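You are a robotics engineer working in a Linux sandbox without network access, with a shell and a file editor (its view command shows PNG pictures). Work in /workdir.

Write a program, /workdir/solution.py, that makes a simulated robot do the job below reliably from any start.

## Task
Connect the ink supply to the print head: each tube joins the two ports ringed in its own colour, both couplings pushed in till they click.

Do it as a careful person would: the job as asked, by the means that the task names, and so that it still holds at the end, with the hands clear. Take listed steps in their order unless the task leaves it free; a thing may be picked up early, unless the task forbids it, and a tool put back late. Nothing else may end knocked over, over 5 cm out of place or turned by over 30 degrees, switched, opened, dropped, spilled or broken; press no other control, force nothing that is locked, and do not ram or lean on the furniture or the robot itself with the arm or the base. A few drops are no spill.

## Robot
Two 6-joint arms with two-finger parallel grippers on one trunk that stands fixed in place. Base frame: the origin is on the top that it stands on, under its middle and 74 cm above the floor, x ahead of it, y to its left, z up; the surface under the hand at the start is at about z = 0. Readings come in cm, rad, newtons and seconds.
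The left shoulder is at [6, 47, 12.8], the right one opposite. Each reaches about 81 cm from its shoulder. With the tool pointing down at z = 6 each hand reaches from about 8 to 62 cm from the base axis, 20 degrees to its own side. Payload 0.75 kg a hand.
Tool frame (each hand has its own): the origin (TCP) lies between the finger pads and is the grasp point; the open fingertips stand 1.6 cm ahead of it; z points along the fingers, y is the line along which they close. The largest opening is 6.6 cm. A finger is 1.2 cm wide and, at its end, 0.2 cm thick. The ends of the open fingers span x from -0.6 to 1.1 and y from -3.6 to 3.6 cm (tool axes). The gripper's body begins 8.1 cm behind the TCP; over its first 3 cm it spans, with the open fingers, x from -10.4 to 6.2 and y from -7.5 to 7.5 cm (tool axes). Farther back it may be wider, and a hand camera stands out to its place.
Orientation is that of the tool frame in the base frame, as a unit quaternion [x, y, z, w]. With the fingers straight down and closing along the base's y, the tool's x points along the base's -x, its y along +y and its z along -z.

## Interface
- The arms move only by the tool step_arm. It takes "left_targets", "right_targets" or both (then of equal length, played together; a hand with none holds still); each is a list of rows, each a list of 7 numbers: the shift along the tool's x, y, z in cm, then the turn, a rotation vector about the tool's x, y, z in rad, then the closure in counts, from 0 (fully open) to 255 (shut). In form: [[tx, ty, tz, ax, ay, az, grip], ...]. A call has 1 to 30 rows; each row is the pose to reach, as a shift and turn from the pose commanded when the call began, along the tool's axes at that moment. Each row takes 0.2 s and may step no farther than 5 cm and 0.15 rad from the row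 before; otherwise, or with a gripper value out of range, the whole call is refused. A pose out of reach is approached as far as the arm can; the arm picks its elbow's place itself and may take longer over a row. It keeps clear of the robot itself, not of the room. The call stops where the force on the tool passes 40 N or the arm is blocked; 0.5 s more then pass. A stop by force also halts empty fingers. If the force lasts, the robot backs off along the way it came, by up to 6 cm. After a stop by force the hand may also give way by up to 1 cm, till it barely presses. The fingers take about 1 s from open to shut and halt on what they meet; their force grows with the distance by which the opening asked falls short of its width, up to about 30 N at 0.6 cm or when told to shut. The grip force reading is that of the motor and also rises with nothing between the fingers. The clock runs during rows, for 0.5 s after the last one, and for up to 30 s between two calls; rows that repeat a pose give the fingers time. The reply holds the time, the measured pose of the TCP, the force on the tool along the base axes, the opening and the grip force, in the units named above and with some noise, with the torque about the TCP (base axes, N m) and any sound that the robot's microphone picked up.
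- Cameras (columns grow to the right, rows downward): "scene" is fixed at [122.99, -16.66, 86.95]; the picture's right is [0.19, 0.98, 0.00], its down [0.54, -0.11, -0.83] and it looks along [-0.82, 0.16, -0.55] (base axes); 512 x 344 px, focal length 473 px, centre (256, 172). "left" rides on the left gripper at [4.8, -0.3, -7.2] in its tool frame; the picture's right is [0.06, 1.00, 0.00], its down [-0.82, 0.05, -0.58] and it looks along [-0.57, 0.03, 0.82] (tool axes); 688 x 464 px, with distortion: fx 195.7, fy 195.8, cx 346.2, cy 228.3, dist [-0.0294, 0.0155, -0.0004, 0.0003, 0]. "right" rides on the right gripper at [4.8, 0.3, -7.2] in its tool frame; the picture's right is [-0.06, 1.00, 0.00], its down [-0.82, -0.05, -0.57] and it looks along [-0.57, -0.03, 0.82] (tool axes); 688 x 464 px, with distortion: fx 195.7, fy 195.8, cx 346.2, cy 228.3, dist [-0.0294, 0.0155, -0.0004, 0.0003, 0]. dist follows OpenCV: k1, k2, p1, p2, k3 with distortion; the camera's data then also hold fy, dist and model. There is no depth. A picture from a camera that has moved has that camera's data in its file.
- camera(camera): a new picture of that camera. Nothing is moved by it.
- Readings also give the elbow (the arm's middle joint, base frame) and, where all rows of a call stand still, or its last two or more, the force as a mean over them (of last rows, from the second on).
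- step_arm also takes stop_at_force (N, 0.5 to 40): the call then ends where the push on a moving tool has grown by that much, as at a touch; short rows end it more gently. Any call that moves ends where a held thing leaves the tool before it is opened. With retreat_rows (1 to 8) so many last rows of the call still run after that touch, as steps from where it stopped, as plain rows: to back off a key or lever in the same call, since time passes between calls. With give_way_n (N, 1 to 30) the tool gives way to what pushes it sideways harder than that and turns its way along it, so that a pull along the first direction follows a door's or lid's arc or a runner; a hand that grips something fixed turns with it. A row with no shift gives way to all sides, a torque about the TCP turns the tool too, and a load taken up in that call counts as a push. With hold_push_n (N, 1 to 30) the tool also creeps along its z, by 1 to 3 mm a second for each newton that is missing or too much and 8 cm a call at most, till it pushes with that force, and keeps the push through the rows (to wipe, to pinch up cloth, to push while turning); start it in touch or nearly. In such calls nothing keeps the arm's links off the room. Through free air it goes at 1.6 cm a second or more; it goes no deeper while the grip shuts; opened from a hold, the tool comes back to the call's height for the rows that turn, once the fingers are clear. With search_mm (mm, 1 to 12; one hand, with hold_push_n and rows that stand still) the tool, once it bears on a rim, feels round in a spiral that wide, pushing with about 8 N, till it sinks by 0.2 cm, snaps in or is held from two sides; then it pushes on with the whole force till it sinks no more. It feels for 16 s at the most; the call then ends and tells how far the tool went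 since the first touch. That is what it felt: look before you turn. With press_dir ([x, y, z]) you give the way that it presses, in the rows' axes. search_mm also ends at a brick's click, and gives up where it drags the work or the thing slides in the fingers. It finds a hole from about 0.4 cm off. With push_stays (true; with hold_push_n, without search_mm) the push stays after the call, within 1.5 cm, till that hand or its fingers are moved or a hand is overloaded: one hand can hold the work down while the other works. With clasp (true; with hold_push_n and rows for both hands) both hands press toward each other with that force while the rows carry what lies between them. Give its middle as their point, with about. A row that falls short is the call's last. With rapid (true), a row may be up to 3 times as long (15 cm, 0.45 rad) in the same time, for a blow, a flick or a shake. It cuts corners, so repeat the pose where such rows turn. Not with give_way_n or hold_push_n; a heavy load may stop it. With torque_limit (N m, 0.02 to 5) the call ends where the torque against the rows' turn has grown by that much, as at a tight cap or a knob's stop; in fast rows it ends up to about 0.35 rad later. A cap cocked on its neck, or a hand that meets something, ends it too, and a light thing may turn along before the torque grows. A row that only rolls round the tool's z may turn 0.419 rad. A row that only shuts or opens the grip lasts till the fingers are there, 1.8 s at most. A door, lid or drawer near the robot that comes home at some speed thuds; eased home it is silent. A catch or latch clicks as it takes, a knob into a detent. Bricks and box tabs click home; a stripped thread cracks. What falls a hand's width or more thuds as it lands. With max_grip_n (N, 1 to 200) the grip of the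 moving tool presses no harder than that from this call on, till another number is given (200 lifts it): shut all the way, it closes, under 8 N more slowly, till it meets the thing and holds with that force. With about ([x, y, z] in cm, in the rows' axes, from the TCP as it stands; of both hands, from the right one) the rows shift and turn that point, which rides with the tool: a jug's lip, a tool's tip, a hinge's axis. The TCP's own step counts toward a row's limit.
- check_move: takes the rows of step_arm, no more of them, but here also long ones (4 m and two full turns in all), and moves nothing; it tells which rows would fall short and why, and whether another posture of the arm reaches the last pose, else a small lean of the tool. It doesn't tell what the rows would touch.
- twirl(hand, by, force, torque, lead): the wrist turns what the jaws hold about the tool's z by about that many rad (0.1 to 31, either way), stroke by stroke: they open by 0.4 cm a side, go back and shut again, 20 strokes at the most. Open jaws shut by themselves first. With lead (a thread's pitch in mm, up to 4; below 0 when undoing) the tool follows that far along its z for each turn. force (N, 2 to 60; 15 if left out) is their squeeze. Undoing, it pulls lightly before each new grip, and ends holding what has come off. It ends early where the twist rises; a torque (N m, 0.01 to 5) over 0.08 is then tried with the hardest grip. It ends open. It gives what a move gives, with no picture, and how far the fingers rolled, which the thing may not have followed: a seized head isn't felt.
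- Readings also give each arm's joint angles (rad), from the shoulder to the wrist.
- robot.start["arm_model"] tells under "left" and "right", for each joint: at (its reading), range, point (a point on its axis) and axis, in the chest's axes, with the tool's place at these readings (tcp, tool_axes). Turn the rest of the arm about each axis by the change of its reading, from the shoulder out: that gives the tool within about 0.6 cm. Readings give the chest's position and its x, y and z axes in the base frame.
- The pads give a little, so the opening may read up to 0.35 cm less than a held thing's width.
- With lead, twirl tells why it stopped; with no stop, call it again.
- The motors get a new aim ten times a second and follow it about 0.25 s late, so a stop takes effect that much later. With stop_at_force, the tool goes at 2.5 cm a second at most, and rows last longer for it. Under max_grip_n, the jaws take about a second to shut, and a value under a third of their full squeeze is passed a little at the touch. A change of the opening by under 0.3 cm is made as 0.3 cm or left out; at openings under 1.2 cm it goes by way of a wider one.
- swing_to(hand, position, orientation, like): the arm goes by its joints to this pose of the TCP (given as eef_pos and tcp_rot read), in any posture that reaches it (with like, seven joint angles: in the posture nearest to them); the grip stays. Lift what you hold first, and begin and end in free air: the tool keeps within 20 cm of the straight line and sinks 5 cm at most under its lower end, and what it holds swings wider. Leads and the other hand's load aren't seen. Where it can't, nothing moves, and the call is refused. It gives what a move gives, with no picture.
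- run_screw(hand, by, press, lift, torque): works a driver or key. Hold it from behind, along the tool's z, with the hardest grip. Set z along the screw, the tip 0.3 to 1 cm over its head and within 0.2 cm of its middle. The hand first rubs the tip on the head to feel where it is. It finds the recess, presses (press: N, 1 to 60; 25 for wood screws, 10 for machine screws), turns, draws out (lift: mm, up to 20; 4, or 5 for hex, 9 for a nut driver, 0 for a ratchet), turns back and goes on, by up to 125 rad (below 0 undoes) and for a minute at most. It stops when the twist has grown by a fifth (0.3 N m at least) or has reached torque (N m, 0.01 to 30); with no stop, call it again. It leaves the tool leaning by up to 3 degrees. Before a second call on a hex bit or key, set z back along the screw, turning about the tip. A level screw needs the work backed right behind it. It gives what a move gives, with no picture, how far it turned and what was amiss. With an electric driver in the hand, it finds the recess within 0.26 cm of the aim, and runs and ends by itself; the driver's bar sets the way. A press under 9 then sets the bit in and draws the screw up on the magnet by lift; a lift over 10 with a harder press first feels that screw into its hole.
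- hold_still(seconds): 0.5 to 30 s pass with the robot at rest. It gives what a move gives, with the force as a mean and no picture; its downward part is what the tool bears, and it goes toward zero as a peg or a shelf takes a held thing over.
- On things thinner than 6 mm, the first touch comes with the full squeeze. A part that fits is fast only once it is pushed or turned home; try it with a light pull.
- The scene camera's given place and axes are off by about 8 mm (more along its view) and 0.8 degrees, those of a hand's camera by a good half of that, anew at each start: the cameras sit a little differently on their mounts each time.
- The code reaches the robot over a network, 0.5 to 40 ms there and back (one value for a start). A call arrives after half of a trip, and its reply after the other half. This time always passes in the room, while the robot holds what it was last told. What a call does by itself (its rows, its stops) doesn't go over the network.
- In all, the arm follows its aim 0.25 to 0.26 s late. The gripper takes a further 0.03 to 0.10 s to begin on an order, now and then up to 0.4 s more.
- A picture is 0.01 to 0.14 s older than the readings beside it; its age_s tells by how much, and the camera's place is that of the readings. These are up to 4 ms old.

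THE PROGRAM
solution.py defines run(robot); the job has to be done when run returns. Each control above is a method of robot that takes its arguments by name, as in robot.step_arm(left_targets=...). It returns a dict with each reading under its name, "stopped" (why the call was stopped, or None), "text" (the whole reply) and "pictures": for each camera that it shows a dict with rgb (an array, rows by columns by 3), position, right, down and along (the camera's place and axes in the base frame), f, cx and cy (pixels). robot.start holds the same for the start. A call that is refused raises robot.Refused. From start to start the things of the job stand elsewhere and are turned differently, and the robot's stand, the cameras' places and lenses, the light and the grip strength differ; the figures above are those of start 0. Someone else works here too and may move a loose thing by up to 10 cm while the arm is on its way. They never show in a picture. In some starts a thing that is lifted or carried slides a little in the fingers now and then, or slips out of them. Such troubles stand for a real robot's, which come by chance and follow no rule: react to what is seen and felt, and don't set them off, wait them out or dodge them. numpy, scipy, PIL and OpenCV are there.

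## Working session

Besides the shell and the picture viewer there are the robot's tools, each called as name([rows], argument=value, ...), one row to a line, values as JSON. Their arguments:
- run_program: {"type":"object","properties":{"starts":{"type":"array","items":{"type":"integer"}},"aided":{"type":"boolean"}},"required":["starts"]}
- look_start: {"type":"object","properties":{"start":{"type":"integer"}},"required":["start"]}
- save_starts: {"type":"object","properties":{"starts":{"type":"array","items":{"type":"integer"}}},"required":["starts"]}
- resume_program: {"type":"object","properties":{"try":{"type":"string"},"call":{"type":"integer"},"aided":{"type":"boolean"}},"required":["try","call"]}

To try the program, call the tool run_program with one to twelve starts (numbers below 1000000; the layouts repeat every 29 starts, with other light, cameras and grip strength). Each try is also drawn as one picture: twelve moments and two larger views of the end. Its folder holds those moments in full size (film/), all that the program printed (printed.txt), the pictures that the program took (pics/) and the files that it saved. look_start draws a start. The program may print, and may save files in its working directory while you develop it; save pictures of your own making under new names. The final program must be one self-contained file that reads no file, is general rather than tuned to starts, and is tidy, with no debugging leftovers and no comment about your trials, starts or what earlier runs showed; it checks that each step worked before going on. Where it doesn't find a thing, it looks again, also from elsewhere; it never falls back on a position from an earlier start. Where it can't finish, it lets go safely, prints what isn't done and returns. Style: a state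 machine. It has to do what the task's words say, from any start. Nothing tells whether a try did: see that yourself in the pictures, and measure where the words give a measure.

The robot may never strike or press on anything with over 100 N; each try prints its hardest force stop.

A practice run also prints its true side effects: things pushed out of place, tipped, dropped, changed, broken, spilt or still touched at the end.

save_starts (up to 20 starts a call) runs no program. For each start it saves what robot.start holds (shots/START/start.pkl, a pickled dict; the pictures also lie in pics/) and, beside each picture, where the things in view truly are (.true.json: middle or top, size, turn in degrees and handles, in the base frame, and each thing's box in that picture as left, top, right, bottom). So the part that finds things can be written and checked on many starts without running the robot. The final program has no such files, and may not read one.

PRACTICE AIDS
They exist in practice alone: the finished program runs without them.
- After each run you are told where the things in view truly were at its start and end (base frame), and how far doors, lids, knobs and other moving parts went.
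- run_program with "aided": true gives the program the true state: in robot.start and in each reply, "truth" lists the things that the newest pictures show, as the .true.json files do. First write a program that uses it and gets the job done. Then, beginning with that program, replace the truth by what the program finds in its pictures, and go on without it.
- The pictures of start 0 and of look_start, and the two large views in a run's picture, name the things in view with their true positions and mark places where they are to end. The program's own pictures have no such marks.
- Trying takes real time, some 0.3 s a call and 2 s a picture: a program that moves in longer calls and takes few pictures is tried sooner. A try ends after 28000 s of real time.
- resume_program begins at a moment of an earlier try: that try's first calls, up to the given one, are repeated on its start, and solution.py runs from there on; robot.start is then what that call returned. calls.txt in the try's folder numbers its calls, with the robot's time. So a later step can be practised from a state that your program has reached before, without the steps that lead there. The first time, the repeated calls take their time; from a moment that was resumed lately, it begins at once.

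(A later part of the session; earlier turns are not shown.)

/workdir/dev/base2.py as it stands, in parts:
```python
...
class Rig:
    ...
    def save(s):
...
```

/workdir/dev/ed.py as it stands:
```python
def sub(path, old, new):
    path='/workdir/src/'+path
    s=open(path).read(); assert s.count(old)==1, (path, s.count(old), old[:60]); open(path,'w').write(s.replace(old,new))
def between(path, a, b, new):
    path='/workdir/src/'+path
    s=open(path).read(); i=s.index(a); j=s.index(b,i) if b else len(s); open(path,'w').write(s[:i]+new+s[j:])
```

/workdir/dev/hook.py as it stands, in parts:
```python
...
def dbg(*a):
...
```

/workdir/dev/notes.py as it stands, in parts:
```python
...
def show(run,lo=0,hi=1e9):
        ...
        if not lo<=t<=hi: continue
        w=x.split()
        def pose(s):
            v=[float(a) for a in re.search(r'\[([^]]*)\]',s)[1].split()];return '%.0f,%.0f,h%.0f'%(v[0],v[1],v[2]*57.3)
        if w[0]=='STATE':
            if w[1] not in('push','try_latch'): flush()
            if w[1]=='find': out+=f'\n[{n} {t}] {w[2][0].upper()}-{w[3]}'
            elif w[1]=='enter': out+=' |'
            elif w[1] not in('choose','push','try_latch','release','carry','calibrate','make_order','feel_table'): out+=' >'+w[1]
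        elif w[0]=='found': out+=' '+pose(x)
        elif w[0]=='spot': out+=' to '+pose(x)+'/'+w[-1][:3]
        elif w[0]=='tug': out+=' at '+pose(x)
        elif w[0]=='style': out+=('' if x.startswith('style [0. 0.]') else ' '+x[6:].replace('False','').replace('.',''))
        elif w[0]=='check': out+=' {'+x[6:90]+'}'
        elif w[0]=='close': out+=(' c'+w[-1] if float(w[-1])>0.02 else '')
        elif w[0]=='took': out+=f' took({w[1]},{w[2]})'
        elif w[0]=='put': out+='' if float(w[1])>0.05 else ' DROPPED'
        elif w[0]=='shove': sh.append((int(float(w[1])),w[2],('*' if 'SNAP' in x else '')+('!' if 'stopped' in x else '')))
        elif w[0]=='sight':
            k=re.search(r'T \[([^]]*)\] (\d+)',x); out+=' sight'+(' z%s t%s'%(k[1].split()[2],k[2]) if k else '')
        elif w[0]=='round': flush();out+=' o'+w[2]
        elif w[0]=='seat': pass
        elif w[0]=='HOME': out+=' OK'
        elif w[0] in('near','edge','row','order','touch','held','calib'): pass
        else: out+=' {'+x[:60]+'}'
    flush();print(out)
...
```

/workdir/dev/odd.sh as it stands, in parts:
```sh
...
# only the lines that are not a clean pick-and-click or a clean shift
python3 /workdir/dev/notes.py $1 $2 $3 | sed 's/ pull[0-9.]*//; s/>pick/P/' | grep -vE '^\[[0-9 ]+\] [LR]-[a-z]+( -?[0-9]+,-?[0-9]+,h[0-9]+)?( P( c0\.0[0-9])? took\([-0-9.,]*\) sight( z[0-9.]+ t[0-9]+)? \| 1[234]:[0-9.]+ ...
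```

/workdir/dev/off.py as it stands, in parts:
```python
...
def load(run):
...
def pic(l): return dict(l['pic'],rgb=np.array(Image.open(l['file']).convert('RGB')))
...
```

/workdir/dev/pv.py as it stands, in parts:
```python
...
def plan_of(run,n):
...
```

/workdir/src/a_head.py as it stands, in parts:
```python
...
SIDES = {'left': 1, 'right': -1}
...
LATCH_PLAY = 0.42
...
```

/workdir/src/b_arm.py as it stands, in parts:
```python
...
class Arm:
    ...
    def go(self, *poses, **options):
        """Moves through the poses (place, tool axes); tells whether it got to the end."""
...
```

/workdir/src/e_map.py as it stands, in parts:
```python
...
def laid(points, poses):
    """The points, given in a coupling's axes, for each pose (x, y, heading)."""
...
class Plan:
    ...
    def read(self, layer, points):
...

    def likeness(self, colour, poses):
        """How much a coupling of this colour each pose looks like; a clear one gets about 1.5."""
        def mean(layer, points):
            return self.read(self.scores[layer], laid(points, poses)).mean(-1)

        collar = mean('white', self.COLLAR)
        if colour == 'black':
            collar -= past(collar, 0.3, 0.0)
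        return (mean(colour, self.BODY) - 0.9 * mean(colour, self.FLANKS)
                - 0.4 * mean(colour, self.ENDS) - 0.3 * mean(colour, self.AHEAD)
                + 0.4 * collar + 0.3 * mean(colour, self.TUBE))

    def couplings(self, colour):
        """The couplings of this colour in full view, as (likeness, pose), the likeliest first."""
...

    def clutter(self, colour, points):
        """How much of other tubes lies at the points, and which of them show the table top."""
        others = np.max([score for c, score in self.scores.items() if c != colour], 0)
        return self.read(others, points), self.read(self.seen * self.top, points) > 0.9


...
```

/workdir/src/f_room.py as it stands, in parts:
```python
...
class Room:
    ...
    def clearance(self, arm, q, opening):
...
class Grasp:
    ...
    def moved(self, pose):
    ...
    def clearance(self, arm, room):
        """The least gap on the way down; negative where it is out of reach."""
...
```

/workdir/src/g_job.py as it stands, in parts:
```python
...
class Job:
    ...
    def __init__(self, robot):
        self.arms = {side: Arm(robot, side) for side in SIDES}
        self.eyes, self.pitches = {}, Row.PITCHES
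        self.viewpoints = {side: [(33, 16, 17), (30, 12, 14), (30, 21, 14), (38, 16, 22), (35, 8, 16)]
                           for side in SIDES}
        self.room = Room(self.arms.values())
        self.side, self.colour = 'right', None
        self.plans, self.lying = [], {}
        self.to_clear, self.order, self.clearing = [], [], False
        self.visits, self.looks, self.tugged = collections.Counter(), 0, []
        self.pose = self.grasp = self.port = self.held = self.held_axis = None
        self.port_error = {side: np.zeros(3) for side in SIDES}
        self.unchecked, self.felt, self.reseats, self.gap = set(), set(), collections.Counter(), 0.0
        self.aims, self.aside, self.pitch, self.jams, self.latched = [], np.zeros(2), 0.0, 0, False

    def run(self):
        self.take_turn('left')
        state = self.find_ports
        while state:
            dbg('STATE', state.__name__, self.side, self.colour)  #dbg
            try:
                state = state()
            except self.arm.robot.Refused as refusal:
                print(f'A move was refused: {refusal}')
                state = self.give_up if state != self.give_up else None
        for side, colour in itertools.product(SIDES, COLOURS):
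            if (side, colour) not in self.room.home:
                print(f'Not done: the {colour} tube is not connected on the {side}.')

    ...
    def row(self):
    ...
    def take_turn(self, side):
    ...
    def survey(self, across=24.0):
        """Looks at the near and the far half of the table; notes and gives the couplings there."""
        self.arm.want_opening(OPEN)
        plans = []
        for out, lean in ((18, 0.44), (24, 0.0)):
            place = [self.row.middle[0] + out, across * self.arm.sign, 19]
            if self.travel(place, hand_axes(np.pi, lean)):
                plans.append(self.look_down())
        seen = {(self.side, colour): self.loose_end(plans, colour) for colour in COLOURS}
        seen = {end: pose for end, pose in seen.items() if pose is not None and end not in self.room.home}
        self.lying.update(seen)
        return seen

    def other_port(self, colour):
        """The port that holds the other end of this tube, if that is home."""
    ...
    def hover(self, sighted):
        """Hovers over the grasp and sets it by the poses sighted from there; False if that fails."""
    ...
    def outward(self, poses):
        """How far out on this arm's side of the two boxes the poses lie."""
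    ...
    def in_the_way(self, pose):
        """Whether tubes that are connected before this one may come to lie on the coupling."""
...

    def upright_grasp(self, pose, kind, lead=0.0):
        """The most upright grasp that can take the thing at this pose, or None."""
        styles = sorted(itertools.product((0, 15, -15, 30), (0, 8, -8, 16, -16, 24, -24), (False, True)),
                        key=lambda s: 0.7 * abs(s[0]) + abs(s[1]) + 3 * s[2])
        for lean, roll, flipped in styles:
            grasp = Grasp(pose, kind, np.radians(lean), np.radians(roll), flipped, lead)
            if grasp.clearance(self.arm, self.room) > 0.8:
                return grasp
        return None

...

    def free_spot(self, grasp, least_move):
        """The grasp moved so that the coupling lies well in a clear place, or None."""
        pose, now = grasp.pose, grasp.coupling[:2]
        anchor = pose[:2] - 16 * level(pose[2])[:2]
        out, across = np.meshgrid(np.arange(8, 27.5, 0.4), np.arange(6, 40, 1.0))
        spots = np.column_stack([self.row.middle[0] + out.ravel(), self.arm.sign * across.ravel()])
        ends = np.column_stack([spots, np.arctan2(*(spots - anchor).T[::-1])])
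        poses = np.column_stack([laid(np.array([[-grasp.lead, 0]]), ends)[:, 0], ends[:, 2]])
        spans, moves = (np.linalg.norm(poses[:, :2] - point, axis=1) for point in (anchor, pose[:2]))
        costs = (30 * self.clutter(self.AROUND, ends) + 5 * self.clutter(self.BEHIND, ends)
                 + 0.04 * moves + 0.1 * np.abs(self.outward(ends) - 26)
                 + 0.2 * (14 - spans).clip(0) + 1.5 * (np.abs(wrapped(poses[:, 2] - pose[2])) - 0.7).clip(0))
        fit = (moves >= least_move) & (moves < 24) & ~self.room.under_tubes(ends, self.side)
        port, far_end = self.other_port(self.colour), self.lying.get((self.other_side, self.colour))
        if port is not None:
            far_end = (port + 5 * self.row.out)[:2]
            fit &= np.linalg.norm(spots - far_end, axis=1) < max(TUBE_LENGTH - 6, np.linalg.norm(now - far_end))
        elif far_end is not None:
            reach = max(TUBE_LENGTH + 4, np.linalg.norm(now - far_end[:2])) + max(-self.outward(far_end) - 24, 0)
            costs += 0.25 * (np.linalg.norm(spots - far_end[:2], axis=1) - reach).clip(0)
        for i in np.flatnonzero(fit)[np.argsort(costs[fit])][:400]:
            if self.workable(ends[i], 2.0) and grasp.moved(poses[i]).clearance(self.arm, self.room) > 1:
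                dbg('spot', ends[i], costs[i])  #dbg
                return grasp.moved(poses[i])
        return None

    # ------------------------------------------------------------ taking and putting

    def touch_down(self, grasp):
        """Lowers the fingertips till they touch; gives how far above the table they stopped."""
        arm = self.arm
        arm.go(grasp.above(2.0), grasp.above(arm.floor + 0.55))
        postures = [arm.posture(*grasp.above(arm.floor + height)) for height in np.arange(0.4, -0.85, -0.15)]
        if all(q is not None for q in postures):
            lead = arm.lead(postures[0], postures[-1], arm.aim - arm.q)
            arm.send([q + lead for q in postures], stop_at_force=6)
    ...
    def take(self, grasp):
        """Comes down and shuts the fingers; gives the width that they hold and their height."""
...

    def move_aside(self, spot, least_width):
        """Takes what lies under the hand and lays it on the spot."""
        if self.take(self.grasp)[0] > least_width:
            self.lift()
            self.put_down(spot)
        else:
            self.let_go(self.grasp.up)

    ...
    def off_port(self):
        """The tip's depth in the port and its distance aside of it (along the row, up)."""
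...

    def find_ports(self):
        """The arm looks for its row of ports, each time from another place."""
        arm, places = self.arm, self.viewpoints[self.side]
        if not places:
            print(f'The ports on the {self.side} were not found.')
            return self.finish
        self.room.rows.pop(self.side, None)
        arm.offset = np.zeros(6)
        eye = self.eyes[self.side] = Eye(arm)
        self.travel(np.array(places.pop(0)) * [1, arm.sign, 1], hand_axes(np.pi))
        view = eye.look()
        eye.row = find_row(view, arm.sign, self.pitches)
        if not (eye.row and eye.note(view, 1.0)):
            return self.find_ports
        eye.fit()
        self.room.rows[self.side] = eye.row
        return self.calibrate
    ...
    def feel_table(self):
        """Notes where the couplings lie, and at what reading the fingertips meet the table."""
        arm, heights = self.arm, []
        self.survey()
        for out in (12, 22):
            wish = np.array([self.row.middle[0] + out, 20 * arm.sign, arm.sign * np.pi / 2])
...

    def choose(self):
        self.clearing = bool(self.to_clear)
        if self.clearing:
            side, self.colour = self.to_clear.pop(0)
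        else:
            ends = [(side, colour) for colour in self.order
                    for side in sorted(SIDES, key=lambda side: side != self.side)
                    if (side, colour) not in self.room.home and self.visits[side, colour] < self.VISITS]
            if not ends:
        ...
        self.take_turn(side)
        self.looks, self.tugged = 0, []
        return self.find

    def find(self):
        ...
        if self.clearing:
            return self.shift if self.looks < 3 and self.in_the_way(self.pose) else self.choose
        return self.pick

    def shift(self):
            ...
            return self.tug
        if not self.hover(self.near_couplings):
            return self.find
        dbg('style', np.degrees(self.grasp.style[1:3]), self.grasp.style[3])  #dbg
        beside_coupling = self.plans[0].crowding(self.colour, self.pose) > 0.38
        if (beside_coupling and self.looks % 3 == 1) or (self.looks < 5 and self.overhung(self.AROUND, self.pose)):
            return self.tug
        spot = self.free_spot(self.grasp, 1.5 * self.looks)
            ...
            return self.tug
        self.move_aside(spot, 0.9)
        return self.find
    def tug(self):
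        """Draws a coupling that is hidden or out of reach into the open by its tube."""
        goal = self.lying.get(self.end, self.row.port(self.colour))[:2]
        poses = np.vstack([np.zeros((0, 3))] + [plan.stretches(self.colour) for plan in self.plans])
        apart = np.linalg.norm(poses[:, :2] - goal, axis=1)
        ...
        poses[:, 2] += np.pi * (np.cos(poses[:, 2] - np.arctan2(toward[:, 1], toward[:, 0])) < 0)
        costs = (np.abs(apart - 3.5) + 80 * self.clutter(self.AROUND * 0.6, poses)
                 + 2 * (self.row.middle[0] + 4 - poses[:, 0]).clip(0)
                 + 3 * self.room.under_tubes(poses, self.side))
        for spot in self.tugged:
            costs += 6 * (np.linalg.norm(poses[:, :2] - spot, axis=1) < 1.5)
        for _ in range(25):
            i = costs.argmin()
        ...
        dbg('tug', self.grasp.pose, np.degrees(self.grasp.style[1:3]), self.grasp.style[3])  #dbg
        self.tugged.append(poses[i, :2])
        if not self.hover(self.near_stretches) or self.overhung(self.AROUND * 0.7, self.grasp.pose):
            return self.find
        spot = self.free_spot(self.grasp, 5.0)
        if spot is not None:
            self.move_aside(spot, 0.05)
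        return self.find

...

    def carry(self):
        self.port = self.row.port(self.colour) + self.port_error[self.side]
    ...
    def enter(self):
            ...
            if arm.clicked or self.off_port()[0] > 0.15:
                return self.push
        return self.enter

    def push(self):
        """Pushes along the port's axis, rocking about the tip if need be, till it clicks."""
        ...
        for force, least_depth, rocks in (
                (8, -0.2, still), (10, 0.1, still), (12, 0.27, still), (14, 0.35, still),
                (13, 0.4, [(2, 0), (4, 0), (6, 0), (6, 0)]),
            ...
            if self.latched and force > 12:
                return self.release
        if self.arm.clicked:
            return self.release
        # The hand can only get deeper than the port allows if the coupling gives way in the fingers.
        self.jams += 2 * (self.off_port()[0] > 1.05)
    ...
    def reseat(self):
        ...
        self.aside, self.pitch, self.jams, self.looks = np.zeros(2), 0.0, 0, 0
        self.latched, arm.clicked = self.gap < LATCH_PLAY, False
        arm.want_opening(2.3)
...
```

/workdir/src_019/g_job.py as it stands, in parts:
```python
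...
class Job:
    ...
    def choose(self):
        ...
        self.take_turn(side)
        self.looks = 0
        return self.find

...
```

View /workdir/v/m.png

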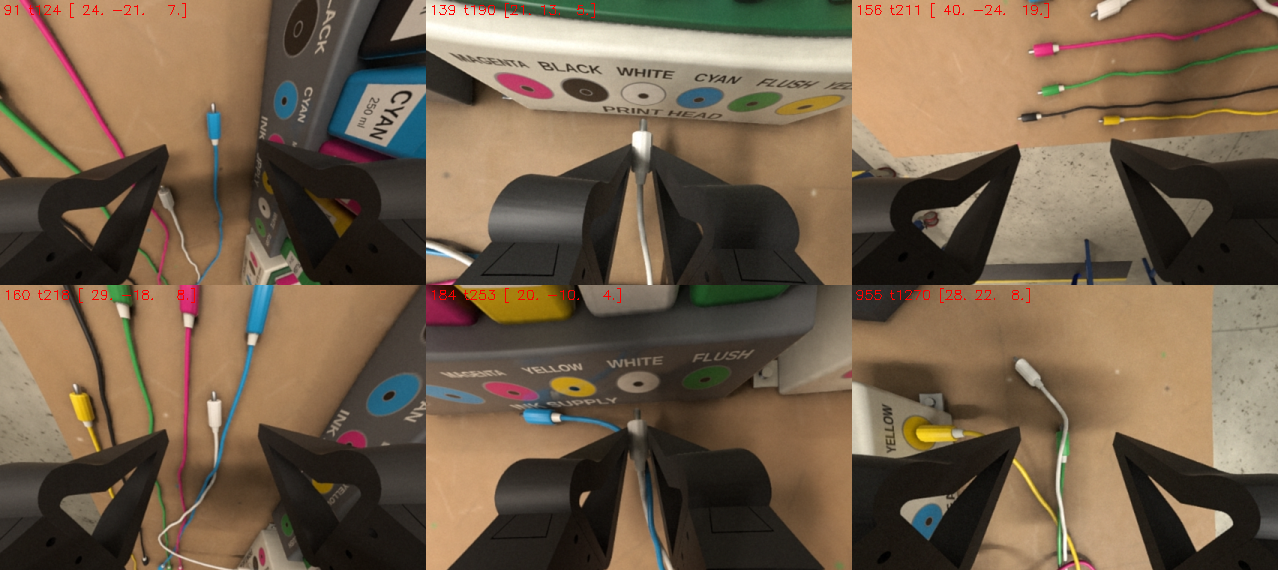

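```bash
cd /workdir && sed -n '/^\[152 /,/^\[19[0-9] /p' runs/023_start2029/notes.txt | cut -c1-150 | head -30; python3 dev/pp.py 023_start2029 3 0.75 59 126 171 175 180 199 && echo ok
```

```text
[152 207] STATE find right white
[156 211] found [ 28.07 -18.23   4.94]
[156 211] STATE pick right white
[158 216] close [ 28.33 -18.26   4.95] [ 0.26 -0.03  0.01] 0.08
[158 216] STATE shift right white
[160 218] close [ 28.37 -18.1    4.95] [0.04 0.16 0.  ] 0.11
[160 218] style [0. 0.] False
[160 218] spot [ 29.11 -23.    -1.35] 1.13
[164 223] took -0.13 1.29 28.60 [-0.07  0.07  0.11]
[167 227] put 1.29
[169 229] STATE find right white
[173 236] found [ 29.07 -23.65   4.82]
[173 236] STATE pick right white
[175 240] close [ 29.31 -23.64   4.84] [0.24 0.01 0.01] 0.00
[177 244] touch [ 0.16  0.02 -0.02] stopped in row 9 (right hand): the force on the tool changed by as muc [0.8, 1.9, 1.4]
[179 246] took -0.25 1.25 27.90 [ 0.16  0.05 -0.01]
[180 246] edge -0.20 1.07
[180 246] held [0.07 0.   1.15] [0.82 0.   0.57] 
[181 247] STATE carry right white
[184 253] edge -0.07 0.90
[184 253] sight [-0.02  0.02 -0.03] -0.07 -1.70 [-0.11 -0.16] 1.29 
[184 253] STATE enter right white
[185 254] near -0.70 [ 0.04 -0.08] [ 0.23 -6.53 -4.07  2.88  0.44 -2.88  2.56 11.42  9.2   3.64  4.53  3.41]
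[186 255] near -0.51 [ 0.01 -0.06] [ 0.23 -7.04 -3.55  3.56  0.57 -2.88  2.56 11.44  9.2   3.64  4.53  3.41]
[188 257] shove 6 0.03 [0.09 0.15] [ 0.19 -0.12 -0.35] [14.9, 14.2, -5.7]   
[189 260] round 0.15 0.21 [0.08 0.11] 
[190 261] shove 6 0.20 [0.1  0.12] [-0.05 -0.22 -0.28] [15.2, 11.0, -6.9]   
ok
```

View /workdir/v/m.png

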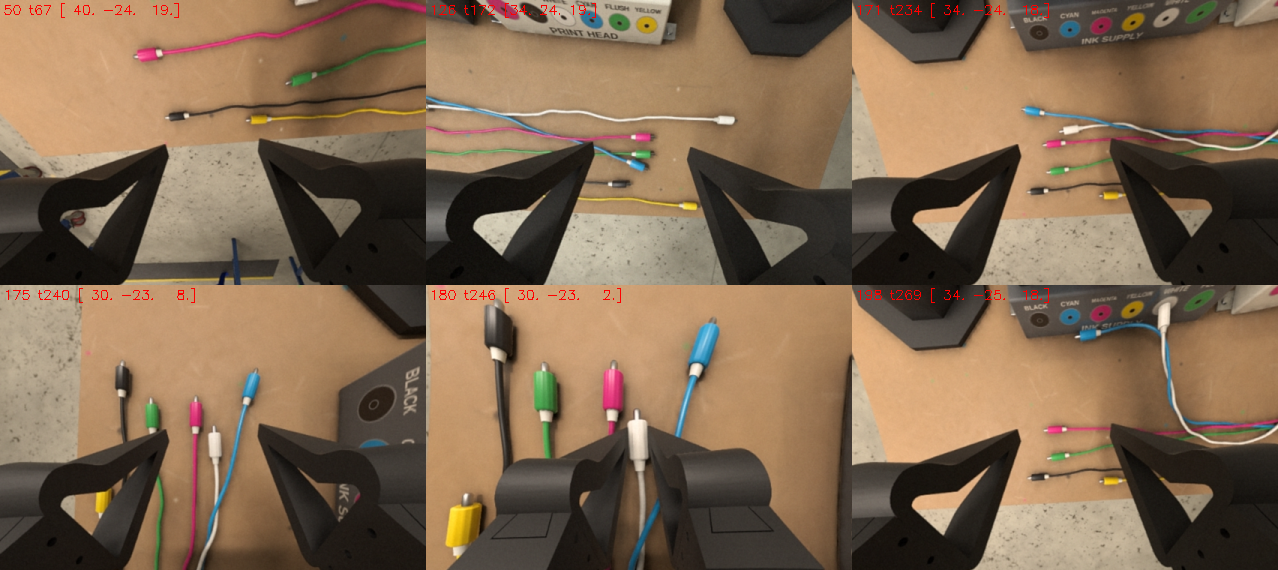

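```bash
cd /workdir && cp -r src src_023b && cat dev/t8.py | head -30 && python3 - <<'E'
import sys; sys.path.insert(0,'dev')
from ed import *
sub('e_map.py','''    def clutter(self, colour, points):''','''    def riders(self, colour, pose):
        """The colours of the tubes that lie on this coupling's tube, the nearest first."""
        along, across = np.arange(-2.4, -13, -0.2), np.arange(-5, 5, 0.07)
        points = laid(np.array(list(itertools.product(along, across))), pose).reshape(len(along), -1, 2)
        own = self.read(cv2.GaussianBlur(self.scores[colour], (0, 0), 0.1 / self.STEP), points)
        # Trace the tube as the smoothest way along its colour, then see what interrupts it.
        total, steps = -20 * across ** 2, []
        for line in own:
            ways = total - 5 * (across[:, None] - across) ** 2
            steps.append(ways.argmax(1))
            total = ways.max(1) + line
        way = [total.argmax()]
        for step in steps[:0:-1]:
            way.insert(0, step[way[0]])
        trace = np.arange(len(along)), way
        gaps = (own[trace] < 0.3) & ndimage.binary_dilation((own[trace] > 0.5) | (along > -2.5), iterations=5)
        covered = {other: gaps & (self.read(score, points[trace]) > 0.5)
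                   for other, score in self.scores.items() if other != colour}
        return sorted((other for other in covered if covered[other].sum() > 1),
                      key=lambda other: covered[other].argmax())

    def clutter(self, colour, points):''')
E
cat > dev/t20.py <<'E'
# riders on all pick hovers
import sys,re; sys.path.insert(0,'/workdir/dev')
from off import *
from pv import plan_of
from multiprocessing import Pool
def one(run):
    out=[];st=None;home=set()
    L=open(f'/workdir/runs/{run}/notes.txt').read().split('\n')
    for i,l in enumerate(L):
        m=re.match(r'\[(\d+) (\d+)\] (.*)',l)
        if not m: continue
        w=m[3].split()
        if w[0]=='STATE': st=w[1:]
        if w[0]=='HOME': home.add(tuple(st[1:]))
        if w[0]=='close' and st[0]=='pick' and 'touch' in L[i+1]:
            pose=np.array([float(a) for a in re.search(r'\[([^]]*)\]',m[3])[1].split()])
            p,_,e=plan_of(run,int(m[1]))
            c=p.couplings(st[2])
            if not c: continue
            r=p.riders(st[2],c[0][1])
            out.append((run,int(m[1]),st[1],st[2],[(x,(st[1],x) in home) for x in r]))
    return out
if __name__=='__main__':
    runs=[os.path.basename(r) for a in sys.argv[1:] for r in sorted(glob.glob(f'/workdir/runs/{a}_start*'))]
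    R=sum(Pool(4).map(one,runs),[])
    print(len(R),'picks')
    for r in R:
        if r[4]: print(*r)
E
nproc; time python3 dev/t20.py 023
```

```text
from held import *
import pickle as pk
def calibrated(run,side,cache={}):
    if (run,side) not in cache:
        d,P=load(run)
        a=Arm(Fake(d),side);e=Eye(a);V=[]
        for l in [l for l in P if l['side']==side][:8]:
            v=look(e,l);V.append(v)
            if e.row is None: e.row=find_row(v,a.sign)
            if e.note(v,1.0) is not None: e.fit()
        e.find_fingers(V);e.fit();cache[run,side]=e
    return cache[run,side]
def gather(runs):
    D=[]
    for s in samples(runs):
        e=calibrated(s['run'],s['l']['side']); v=look(e,s['l']); place,tool=e.arm.pose()
        seen=sight_row(v,e.row,0.15) if s['kind']=='sight' else None
        T=s['l']['truth']; port=place
        k=[np.array(k) for t in T if t['name']==s['colour']+' ink tube' for k in t['corners']]
        D.append(dict(run=s['run'],n=s['l']['n'],side=s['l']['side'],kind=s['kind'],colour=s['colour'],centre=s['centre'],tilt=s['tilt'],end=min(k,key=lambda k:np.linalg.norm(k-place)) if k else None,
          pic=dict(v.picture),place=v.place,axes=v.axes,tcp=place,tool=tool,seen=(seen[0].place,seen[0].axes) if seen else None,opening=e.arm.reading('opening'),row=e.row.place))
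    return D
if __name__=='__main__':
    D=gather(sys.argv[2:]); pk.dump(D,open(sys.argv[1],'wb')); print(len(D))
2
161 picks
023_start2007 239 right blue [('yellow', False)]
023_start2007 502 right yellow [('pink', True)]
023_start2009 453 left pink [('green', True)]
023_start2011 297 right white [('black', True), ('blue', True)]
023_start2012 432 left white [('pink', False)]
023_start2014 216 right white [('pink', True)]
023_start2014 297 right blue [('pink', True)]
023_start2015 222 left blue [('white', True)]
023_start2015 250 left pink [('white', True)]
023_start2018 308 right blue [('pink', True)]
023_start2020 303 right green [('pink', True)]
023_start2022 260 left pink [('green', True)]
023_start2022 288 right pink [('white', False)]
023_start2029 175 right white [('blue', False)]
023_start2029 297 left green [('white', True)]
023_start2029 375 left pink [('green', True)]
real	0m25.478s
user	0m44.776s
sys	0m2.856s
```

```bash
cd /workdir && python3 dev/pv.py 023_start2007:239:blue:11 023_start2012:432:white:11 023_start2022:288:pink:11 023_start2029:175:white:11 023_start2011:297:white:11 && echo ok; time python3 dev/t20.py 017 018 019 02[012] | grep False
```

```text
017_start3 275 right green [('pink', False)]
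018_start0 350 right pink [('green', False)]
018_start0 498 right yellow [('black', False)]
019_start1015 406 right pink [('green', False)]
019_start1015 647 right yellow [('black', False)]Traceback (most recent call last):
  File "/workdir/dev/pv.py", line 29, in <module>
    r,n,c,*R=a.split(':'); T.append(tile(r,int(n),c,*map(float,R)))
                                    ~~~~^^^^^^^^^^^^^^^^^^^^^^^^^^
  File "/workdir/dev/pv.py", line 22, in tile
    for q in laid(Job.BETWEEN_FINGERS[::7],c[0][1]):
                  ^^^^^^^^^^^^^^^^^^^
AttributeError: type object 'Job' has no attribute 'BETWEEN_FINGERS'

real	0m49.612s
user	1m31.019s
sys	0m5.614s
```

```bash
cd /workdir && sed -i 's/Job.BETWEEN_FINGERS/Plan.BETWEEN_FINGERS/' dev/pv.py && python3 dev/pp.py 023_start2007 1 0.6 239 && cp v/m.png v/a.png && cat > dev/pq.py <<'E'
import sys; sys.path.insert(0,'/workdir/dev')
from off import *
# pq.py cols scale run:call ...  : centre part of hand pictures from several runs
cols=int(sys.argv[1]); sc=float(sys.argv[2]); T=[]
for a in sys.argv[3:]:
    run,n=a.split(':'); d,P=load(run)
    l=[l for l in P if l['n']<=int(n)][-1]; im=pic(l)['rgb'][120:,230:460]
    im=np.ascontiguousarray(cv2.resize(im,None,fx=sc,fy=sc,interpolation=cv2.INTER_AREA))
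    cv2.putText(im,'%s:%d'%(run[9:],l['n']),(3,14),0,0.45,(255,0,0),1); T.append(im)
while len(T)%cols: T.append(T[0]*0)
Image.fromarray(np.vstack([np.hstack(T[i:i+cols]) for i in range(0,len(T),cols)])).save('/workdir/v/m.png')
E
python3 dev/pq.py 6 1 023_start2007:239 023_start2012:432 023_start2022:288 017_start3:275 018_start0:350 018_start0:498 && echo ok
```

```text
ok
```

View /workdir/v/m.png

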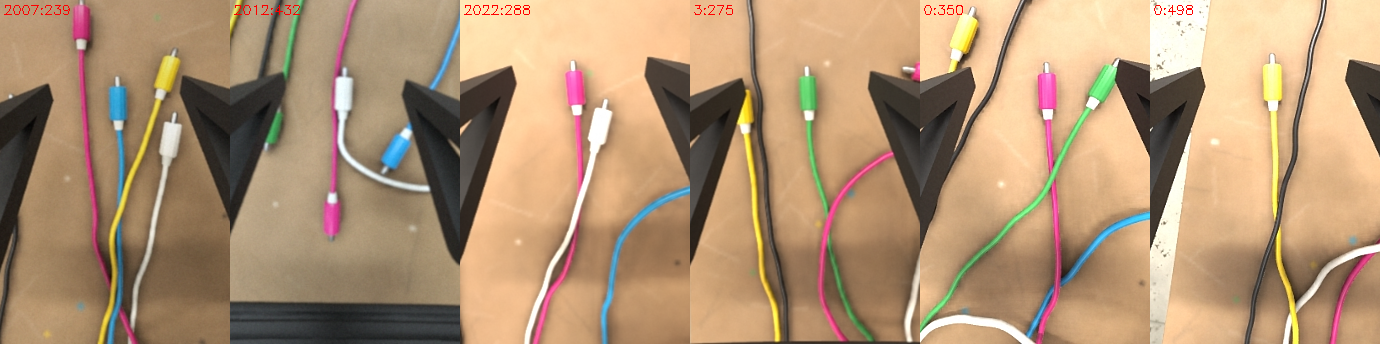

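```bash
cd /workdir && python3 - <<'E'
import sys; sys.path.insert(0,'dev')
from ed import *
sub('e_map.py','''    def likeness(self, colour, poses):''','''    def table_end(self):
        """How far ahead the table top is seen to go."""
        columns = np.flatnonzero(self.bare.sum(0) > 0.3 * self.seen.sum(0) + 8)
        return self.origin[0] + self.STEP * columns.max() if len(columns) else np.inf

    def likeness(self, colour, poses):''')
E
cat > dev/t21.py <<'E'
import sys,re; sys.path.insert(0,'/workdir/dev')
from off import *
from pv import plan_of
from multiprocessing import Pool
def one(run):
    d,P=load(run); o=[]
    for side in SIDES:
        L=[l for l in P if l['side']==side]
        if len(L)<10: return run,None
        p,_,e=plan_of(run,L[9]['n']); o.append(round(p.table_end(),1))
    return run,o
if __name__=='__main__':
    runs=[os.path.basename(r) for a in sys.argv[1:] for r in sorted(glob.glob(f'/workdir/runs/{a}_start*'))]
    for run,o in Pool(2).map(one,runs):
        s=int(run.split('start')[1])%29
        try:
            T=json.load(open(glob.glob(f'/workdir/shots/{s}/pics/*scene.true.json')[0]))
            T=T['things'] if isinstance(T,dict) and 'things' in T else T
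            xs=sorted([round(k[0],1) for t in T if 'ink tube' in t['name'] for k in t.get('corners',[])])[-3:]
        except Exception as ex: xs=repr(ex)[:60]
        print(s,o,xs,end=' | ')
E
python3 dev/t21.py 017 018 019 023
```

```text
3 [np.float64(46.6), np.float64(46.5)] [41.1, 41.3, 41.3] | 5 [np.float64(45.4), np.float64(47.4)] [41.6, 41.8, 41.8] | 4 [np.float64(45.5), np.float64(46.7)] [40.6, 42.8, 42.8] | 5 [np.float64(45.8), np.float64(47.4)] [41.6, 41.8, 41.8] | 0 [np.float64(46.7), np.float64(46.8)] [40.4, 41.4, 41.4] | 1 [np.float64(46.3), np.float64(46.6)] [42.1, 43.6, 43.6] | 3 [np.float64(46.6), np.float64(46.4)] [41.1, 41.3, 41.3] | 4 [np.float64(45.5), np.float64(46.7)] [40.6, 42.8, 42.8] | 5 [np.float64(46.0), np.float64(47.5)] [41.6, 41.8, 41.8] | 7 [np.float64(46.3), np.float64(45.7)] [41.3, 42.0, 42.0] | 16 [np.float64(45.6), np.float64(47.1)] [37.9, 42.9, 42.9] | 22 [np.float64(45.8), np.float64(46.7)] [43.8, 44.4, 44.4] | 23 [np.float64(46.3), np.float64(46.7)] [43.7, 43.9, 43.9] | 24 [np.float64(45.9), np.float64(45.8)] [40.0, 43.0, 43.0] | 26 [np.float64(46.6), np.float64(46.2)] [40.1, 41.8, 41.8] | 0 [np.float64(46.5), np.float64(46.5)] [40.4, 41.4, 41.4] | 5 [np.float64(45.2), np.float64(47.8)] [41.6, 41.8, 41.8] | 9 [np.float64(45.0), np.float64(47.0)] [42.3, 42.5, 42.5] | 2 [np.float64(46.4), np.float64(46.9)] [41.7, 46.1, 46.1] | 6 [np.float64(46.4), np.float64(46.4)] [38.0, 38.4, 38.4] | 8 [np.float64(46.0), np.float64(46.7)] [41.6, 42.1, 42.1] | 10 [np.float64(47.1), np.float64(46.9)] [38.8, 43.2, 43.2] | 11 [np.float64(45.6), np.float64(46.7)] [42.2, 42.2, 42.2] | 13 [np.float64(46.5), np.float64(47.8)] [41.2, 43.5, 43.5] | 14 [np.float64(46.7), np.float64(46.5)] [39.0, 42.7, 42.7] | 17 [np.float64(46.0), np.float64(47.1)] [38.4, 43.5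, 43.5] | 19 [np.float64(45.5), np.float64(46.6)] [41.6, 42.0, 42.0] | 21 [np.float64(45.6), np.float64(47.4)] [44.2, 44.4, 44.4] | 25 [np.float64(46.3), np.float64(47.1)] [41.8, 45.8, 45.8] | 28 [np.float64(46.1), np.float64(45.9)] [42.6, 44.0, 44.0] | 
```

```bash
cd /workdir && python3 - <<'E'
import sys; sys.path.insert(0,'dev')
from ed import *
g='g_job.py'
sub(g,'''        self.plans, self.lying = [], {}
        self.to_clear, self.order, self.clearing = [], [], False
        self.visits, self.looks, self.tugged = collections.Counter(), 0, []
''','''        self.plans, self.lying, self.edges = [], {}, {}
        self.to_clear, self.order, self.clearing = [], [], False
        self.rescued, self.deferred = set(), set()
        self.visits, self.looks, self.tugged = collections.Counter(), 0, collections.defaultdict(list)
''')
sub(g,'''        self.take_turn('left')
        state = self.find_ports
''','''        state = self.begin
''')
sub(g,'''    def find_ports(self):''','''    def begin(self):
        self.take_turn('left')
        return self.find_ports

    def find_ports(self):''')
sub(g,"((18, 0.44), (24, 0.0))","((19.5, 0.44), (27, 0.0))")
sub(g,'''    def upright_grasp(self''','''    def on_brink(self, end):
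        return self.lying[end][0] > self.edges[end[0]] - 2

    def upright_grasp(self''')
sub(g,'''                 + 0.04 * moves + 0.1 * np.abs(self.outward(ends) - 26)
''','''                 + 0.04 * moves + 0.1 * np.abs(self.outward(ends) - 26) + 0.15 * (7 - margins).clip(0)
''')
sub(g,'''        costs = (30 * self.clutter(self.AROUND, ends)''','''        margins = self.edges[self.side] - spots[:, 0]
        costs = (30 * self.clutter(self.AROUND, ends)''')
sub(g,"fit = (moves >= least_move) & (moves < 24) & ~self","fit = (moves >= least_move) & (moves < 24) & (margins > 4) & ~self")
sub(g,'''    # ------------------------------------------------------------ taking and putting
''','''    def farther_spot(self, grasp):
        """The grasp on a tube moved away from its coupling, so as to haul that along; or None."""
        steps = np.array(list(itertools.product(range(-12, 13), range(-12, 13), [0])))
        poses = grasp.pose + steps

        def gain(point):
            return np.linalg.norm(poses[:, :2] - point[:2], axis=1) - np.linalg.norm(grasp.pose[:2] - point[:2])

        costs = (np.abs(gain(self.pose) - 10) + 0.3 * np.linalg.norm(steps, axis=1)
                 + 10 * self.clutter(self.AROUND * 0.6, poses))
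        fit = ((gain(self.pose) > 3) & (poses[:, 0] > self.row.middle[0] + 12.5)
               & (poses[:, 0] < self.edges[self.side] - 4))
        port = self.other_port(self.colour)
        if port is not None:
            fit &= gain(port + 5 * self.row.out) < 1
        spots = (grasp.moved(pose) for pose in poses[fit][np.argsort(costs[fit])])
        return next((spot for spot in spots if spot.clearance(self.arm, self.room) > 1), None)

    # ------------------------------------------------------------ taking and putting
''')
sub(g,'''    def move_aside(self, spot, least_width):
        """Takes what lies under the hand and lays it on the spot."""
        if self.take(self.grasp)[0] > least_width:
''','''    def move_aside(self, spot, least_width, most_width):
        """Takes what lies under the hand and, if it has the right width, lays it on the spot."""
        if least_width < self.take(self.grasp)[0] < most_width:
''')
sub(g,"self.move_aside(spot, 0.9)","self.move_aside(spot, 0.9, 2.0)")
sub(g,'''        """Notes where the couplings lie, and at what reading the fingertips meet the table."""
        arm, heights = self.arm, []
        self.survey()
''','''        """Notes where the couplings lie, where the table ends and at what reading it is met."""
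        arm, heights = self.arm, []
        self.survey()
        self.edges[self.side] = max([plan.table_end() for plan in self.plans], default=np.inf)
        dbg('table', self.edges)  #dbg
''')
sub(g,'''    def choose(self):
        self.clearing = bool(self.to_clear)
''','''    def choose(self):
        """Chooses the next end; one that may fall off the table is moved before all else."""
        for end in sorted(set(self.lying) - self.room.home - self.rescued):
            if self.on_brink(end):
                self.rescued.add(end)
                self.to_clear.insert(0, end)
        self.clearing = bool(self.to_clear)
''')
sub(g,"        self.looks, self.tugged = 0, []\n","        self.looks = 0\n")
sub(g,'''            return self.shift if self.looks < 3 and self.in_the_way(self.pose) else self.choose
''','''            ill_placed = self.in_the_way(self.pose) or self.on_brink(self.end)
            return self.shift if ill_placed and self.looks < 3 else self.choose
''')
sub(g,'''        if not self.hover(self.near_couplings):
            return self.find
        dbg('style\'''','''        if not self.hover(self.near_couplings):
            return self.find if self.looks % 2 else self.tug
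        dbg('style\'''')
sub(g,'''        goal = self.lying.get(self.end, self.row.port(self.colour))[:2]
''','''        goal, tried = self.lying.get(self.end, self.row.port(self.colour))[:2], self.tugged[self.end]
        if len(tried) > 1 and self.pose is not None:
            self.survey(2)
''')
sub(g,'''        costs = (np.abs(apart - 3.5) + 80 * self.clutter''','''        costs = (np.interp(apart, [3.5, 12, 40], [0, 8.5, 13]) + 80 * self.clutter''')
sub(g,'''        for spot in self.tugged:
            costs += 6 * (np.linalg.norm(poses[:, :2] - spot, axis=1) < 1.5)
''','''        for spot in tried:
            costs += np.interp(np.linalg.norm(poses[:, :2] - spot, axis=1), [1.3, 2, 6], [6, 3, 0])
''')
sub(g,"self.tugged.append(poses[i, :2])","tried.append(poses[i, :2])")
sub(g,'''        spot = self.free_spot(self.grasp, 5.0)
        if spot is not None:
            self.move_aside(spot, 0.05)
''','''        far_off = apart[i] > 12 and self.pose is not None
        spot = self.farther_spot(self.grasp) if far_off else self.free_spot(self.grasp, 5.0)
        dbg('haul', far_off and spot and spot.pose)  #dbg
        if spot is not None:
            self.move_aside(spot, 0.05, 0.45)
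''')
sub(g,'''        if not self.hover(self.near_couplings):
            return self.find
        choosy = self.looks < 5
''','''        if not self.hover(self.near_couplings):
            return self.find if self.looks % 2 else self.tug
        if self.end not in self.deferred and self.loose_riders():
            return self.defer
        choosy = self.looks < 5
''')
sub(g,'''    def free_spot(self''','''    def loose_riders(self):
        """The tubes, not yet connected on this side, that the last picture shows lying on this one."""
        return [colour for colour in self.plans[0].riders(self.colour, self.pose)
                if (self.side, colour) not in self.room.home]

    def free_spot(self''')
sub(g,'''    def carry(self):''','''    def defer(self):
        """Lets the tube that lies on this one go first, so that it is not dragged along."""
        rider = self.loose_riders()[0]
        self.order.sort(key=lambda colour: colour != rider)
        self.deferred.add(self.end)
        self.visits[self.end] -= 1
        return self.choose

    def carry(self):''')
sub(g,'''                return self.push
        return self.enter
''','''                return self.push
        # The depth is too unsure to tell the face from the hole's mouth; a firmer push does.
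        return self.push if self.off_port()[0] > 0.03 else self.enter
''')
sub(g,"(8, -0.2, still), (10, 0.1, still), (12, 0.27, still), (14, 0.35, still),","(8, -0.2, still), (10, 0.0, still), (12, 0.05, still), (14, 0.22, still),")
sub(g,'''            return self.release
        # The hand can only''','''            return self.release
        if self.off_port()[0] < 0.2 and self.aims:
            return self.enter
        # The hand can only''')
sub(g,"self.latched, arm.clicked = self.gap < LATCH_PLAY, False","self.aims, self.latched, arm.clicked = [], self.gap < LATCH_PLAY, False")
E
sed -i "s/'held','calib')/'held','calib','table')/; s/'make_order','feel_table')/'make_order','feel_table','begin','find_ports')/" dev/notes.py
python3 - <<'E'
s=open('/workdir/dev/notes.py').read()
s=s.replace("        elif w[0]=='seat': pass\n","        elif w[0]=='seat': pass\n        elif w[0]=='haul': out+=(' haul '+pose(x) if '[' in x else '')\n")
open('/workdir/dev/notes.py','w').write(s)
E
./build.sh dev 1800
```

```text
1727 solution.py
```

run_program(starts=[2003,2012,2029,2009])

```text
start 2003: the program ran to its end; ended at 704 s after 539 calls; force stops 0; side effects: none; picture: runs/024_start2003/film.png
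truly, at the start (base frame, cm): yellow ink tube middle [37.3, 11.7, 0.3]; yellow coupling middle [46.9, -12.6, 0.7], turned 26.0 degrees; yellow coupling middle [32.4, 37.0, 0.7], turned 178.0 degrees; black ink tube middle [39.7, 5.8, 0.4]; black coupling middle [37.6, -20.2, 0.7], turned 180.0 degrees; black coupling middle [39.3, 31.8, 0.7], turned 13.0 degrees; green ink tube middle [37.6, 2.1, 0.3]; green coupling middle [41.2, -22.7, 0.7], turned 167.0 degrees; green coupling middle [33.7, 26.9, 0.7], turned 48.0 degrees; pink ink tube middle [25.2, -7.9, 0.4]; pink coupling middle [30.2, -33.6, 0.7], turned 8.0 degrees; pink coupling middle [17.5, 17.1, 0.7], turned -158.0 degrees; white ink tube middle [25.4, 9.9, 0.4]; white coupling middle [23.9, -16.1, 0.7], turned 152.0 degrees; white coupling middle [24.0, 36.2, 0.7], turned 3.0 degrees; blue ink tube middle [21.4, 0.5, 0.3]
truly, at the end (base frame, cm): yellow ink tube middle [26.5, 4.9, 2.8]; yellow coupling middle [17.2, -14.3, 4.0], turned 132.0 degrees; yellow coupling middle [17.2, 24.5, 4.0], turned 91.0 degrees; black ink tube middle [27.1, -9.1, 2.5]; black coupling middle [17.2, -27.7, 4.0], turned 82.0 degrees; black coupling middle [17.2, 9.3, 4.0], turned -90.0 degrees; green ink tube middle [29.6, 7.7, 1.9]; green coupling middle [17.2, -5.3, 4.0], turned 98.0 degrees; green coupling middle [17.2, 20.7, 4.0], turned 89.0 degrees; pink ink tube middle [29.3, -5.0, 1.6]; pink coupling middle [17.2, -18.8, 4.0], turned 91.0 degrees; pink coupling middle [17.2, 5.5, 4.0], turned 89.0 degrees; white ink tube middle [29.6, 1.0, 1.7]; white coupling middle [17.2, -9.8, 4.0], turned 91.0 degrees; white coupling middle [17.2, 13.1, 4.0], turned 90.0 degrees; blue ink tube middle [25.2, -3.2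, 1.8]
calls 539 sim 703.6 real 1017 cpu 22

start 2012: the program ran to its end; ended at 633 s after 480 calls; force stops 0; side effects: none; picture: runs/024_start2012/film.png
truly, at the start (base frame, cm): yellow ink tube middle [42.1, -1.0, 0.3]; yellow coupling middle [42.2, -27.2, 0.7], turned -180.0 degrees; yellow coupling middle [42.2, 25.3, 0.7], turned 0.0 degrees; black ink tube middle [38.0, -2.1, 0.3]; black coupling middle [37.9, -28.4, 0.7], turned 180.0 degrees; black coupling middle [38.3, 24.2, 0.7], turned -1.0 degrees; green ink tube middle [35.8, 10.9, 0.3]; green coupling middle [34.8, -15.3, 0.7], turned 178.0 degrees; green coupling middle [36.7, 37.2, 0.7], turned 179.0 degrees; pink ink tube middle [30.8, 4.7, 0.3]; pink coupling middle [30.6, -21.6, 0.7], turned 0.0 degrees; pink coupling middle [30.8, 30.9, 0.7], turned 180.0 degrees; white ink tube middle [21.2, 10.8, 0.3]; white coupling middle [22.5, -15.4, 0.7], turned -164.0 degrees; white coupling middle [19.9, 37.1, 0.7], turned 2.0 degrees; blue ink tube middle [25.4, -1.7, 0.3]
truly, at the end (base frame, cm): yellow ink tube middle [26.6, 4.9, 2.9]; yellow coupling middle [17.2, -14.3, 4.0], turned 29.0 degrees; yellow coupling middle [17.2, 24.5, 4.0], turned 91.0 degrees; black ink tube middle [27.1, -9.1, 2.6]; black coupling middle [17.2, -27.8, 4.0], turned 88.0 degrees; black coupling middle [17.2, 9.3, 4.0], turned -84.0 degrees; green ink tube middle [29.6, 7.4, 1.8]; green coupling middle [17.2, -5.3, 4.0], turned 96.0 degrees; green coupling middle [17.2, 20.7, 4.0], turned 89.0 degrees; pink ink tube middle [29.7, -6.2, 1.7]; pink coupling middle [17.2, -18.8, 4.0], turned 91.0 degrees; pink coupling middle [17.2, 5.5, 4.0], turned -83.0 degrees; white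 ink tube middle [29.9, 1.6, 1.7]; white coupling middle [17.2, -9.8, 4.0], turned 90.0 degrees; white coupling middle [17.2, 13.1, 4.0], turned 91.0 degrees; blue ink tube middle [25.4, -3.3, 1.7]
calls 480 sim 633.0 real 852 cpu 18

start 2029: the program ran to its end; ended at 637 s after 492 calls; force stops 0; side effects: none; picture: runs/024_start2029/film.png
truly, at the start (base frame, cm): yellow ink tube middle [43.3, 9.0, 0.3]; yellow coupling middle [42.6, -17.3, 0.7], turned 179.0 degrees; yellow coupling middle [44.0, 35.3, 0.7], turned -2.0 degrees; black ink tube middle [40.4, -5.1, 0.3]; black coupling middle [40.9, -31.4, 0.7], turned -179.0 degrees; black coupling middle [40.2, 21.2, 0.7], turned 1.0 degrees; green ink tube middle [33.7, 14.6, 0.3]; green coupling middle [37.0, -11.4, 0.7], turned -168.0 degrees; green coupling middle [32.9, 40.8, 0.7], turned 1.0 degrees; pink ink tube middle [32.2, -7.6, 0.4]; pink coupling middle [32.2, -33.6, 0.7], turned 2.0 degrees; pink coupling middle [38.1, 17.4, 0.7], turned 148.0 degrees; white ink tube middle [28.0, 13.6, 0.3]; white coupling middle [28.5, -12.6, 0.7], turned -118.0 degrees; white coupling middle [27.3, 39.9, 0.7], turned 0.0 degrees; blue ink tube middle [25.7, 6.0, 0.4]
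truly, at the end (base frame, cm): yellow ink tube middle [26.6, 4.9, 2.7]; yellow coupling middle [17.2, -14.3, 4.0], turned -94.0 degrees; yellow coupling middle [17.2, 24.5, 4.0], turned 93.0 degrees; black ink tube middle [27.2, -9.1, 2.4]; black coupling middle [17.2, -27.7, 4.0], turned 82.0 degrees; black coupling middle [17.2, 9.3, 4.0], turned 85.0 degrees; green ink tube middle [28.1, 4.3, 1.9]; green coupling middle [17.2, -5.3, 4.0], turned 96.0 degrees; green coupling middle [17.2, 20.7, 4.0], turned -39.0 degrees; pink ink tube middle [27.2, -3.8, 1.9]; pink coupling middle [17.2, -18.8, 4.0], turned -91.0 degrees; pink coupling middle [17.2, 5.5, 4.0], turned 98.0 degrees; white ink tube middle [29.4, -0.6, 1.5]; white coupling middle [17.3, -9.8, 3.9], turned 91.0 degrees; white coupling middle [17.2, 13.1, 4.0], turned 86.0 degrees; blue ink tube middle [25.9, -3.2, 1.9]
calls 492 sim 636.7 real 923 cpu 18

start 2009: the program ran to its end; ended at 763 s after 571 calls; force stops 0; side effects: none; picture: runs/024_start2009/film.png
truly, at the start (base frame, cm): yellow ink tube middle [41.9, 5.9, 0.3]; yellow coupling middle [41.6, -20.4, 0.7], turned 180.0 degrees; yellow coupling middle [42.1, 32.1, 0.7], turned 0.0 degrees; black ink tube middle [33.9, -5.7, 0.4]; black coupling middle [30.4, -31.4, 0.7], turned -176.0 degrees; black coupling middle [40.6, 19.6, 0.7], turned -11.0 degrees; green ink tube middle [33.8, 14.6, 0.4]; green coupling middle [30.5, -11.3, 0.7], turned 165.0 degrees; green coupling middle [35.2, 40.8, 0.7], turned -3.0 degrees; pink ink tube middle [33.7, 0.3, 0.3]; pink coupling middle [37.7, -25.6, 0.7], turned 2.0 degrees; pink coupling middle [30.2, 26.2, 0.7], turned -175.0 degrees; white ink tube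 middle [27.1, 10.8, 0.3]; white coupling middle [29.1, -15.4, 0.7], turned -4.0 degrees; white coupling middle [25.1, 37.0, 0.7], turned 4.0 degrees; blue ink tube middle [22.6, 3.6, 0.3]
truly, at the end (base frame, cm): yellow ink tube middle [26.6, 10.0, 2.8]; yellow coupling middle [17.2, -9.3, 4.0], turned -93.0 degrees; yellow coupling middle [17.2, 29.5, 4.0], turned 89.0 degrees; black ink tube middle [27.1, -4.1, 2.3]; black coupling middle [17.2, -22.8, 4.0], turned 92.0 degrees; black coupling middle [17.2, 14.3, 4.0], turned 89.0 degrees; green ink tube middle [29.5, 12.6, 1.7]; green coupling middle [17.2, -0.3, 4.0], turned -88.0 degrees; green coupling middle [17.2, 25.7, 4.0], turned -90.0 degrees; pink ink tube middle [29.7, -2.2, 1.8]; pink coupling middle [17.2, -13.8, 4.0], turned -94.0 degrees; pink coupling middle [17.2, 10.5, 4.0], turned 84.0 degrees; white ink tube middle [29.8, 6.2, 1.6]; white coupling middle [17.2, -4.8, 4.0], turned -91.0 degrees; white coupling middle [17.2, 18.1, 4.0], turned 87.0 degrees; blue ink tube middle [25.3, 1.9, 1.8]
calls 571 sim 763.2 real 1043 cpu 23
```

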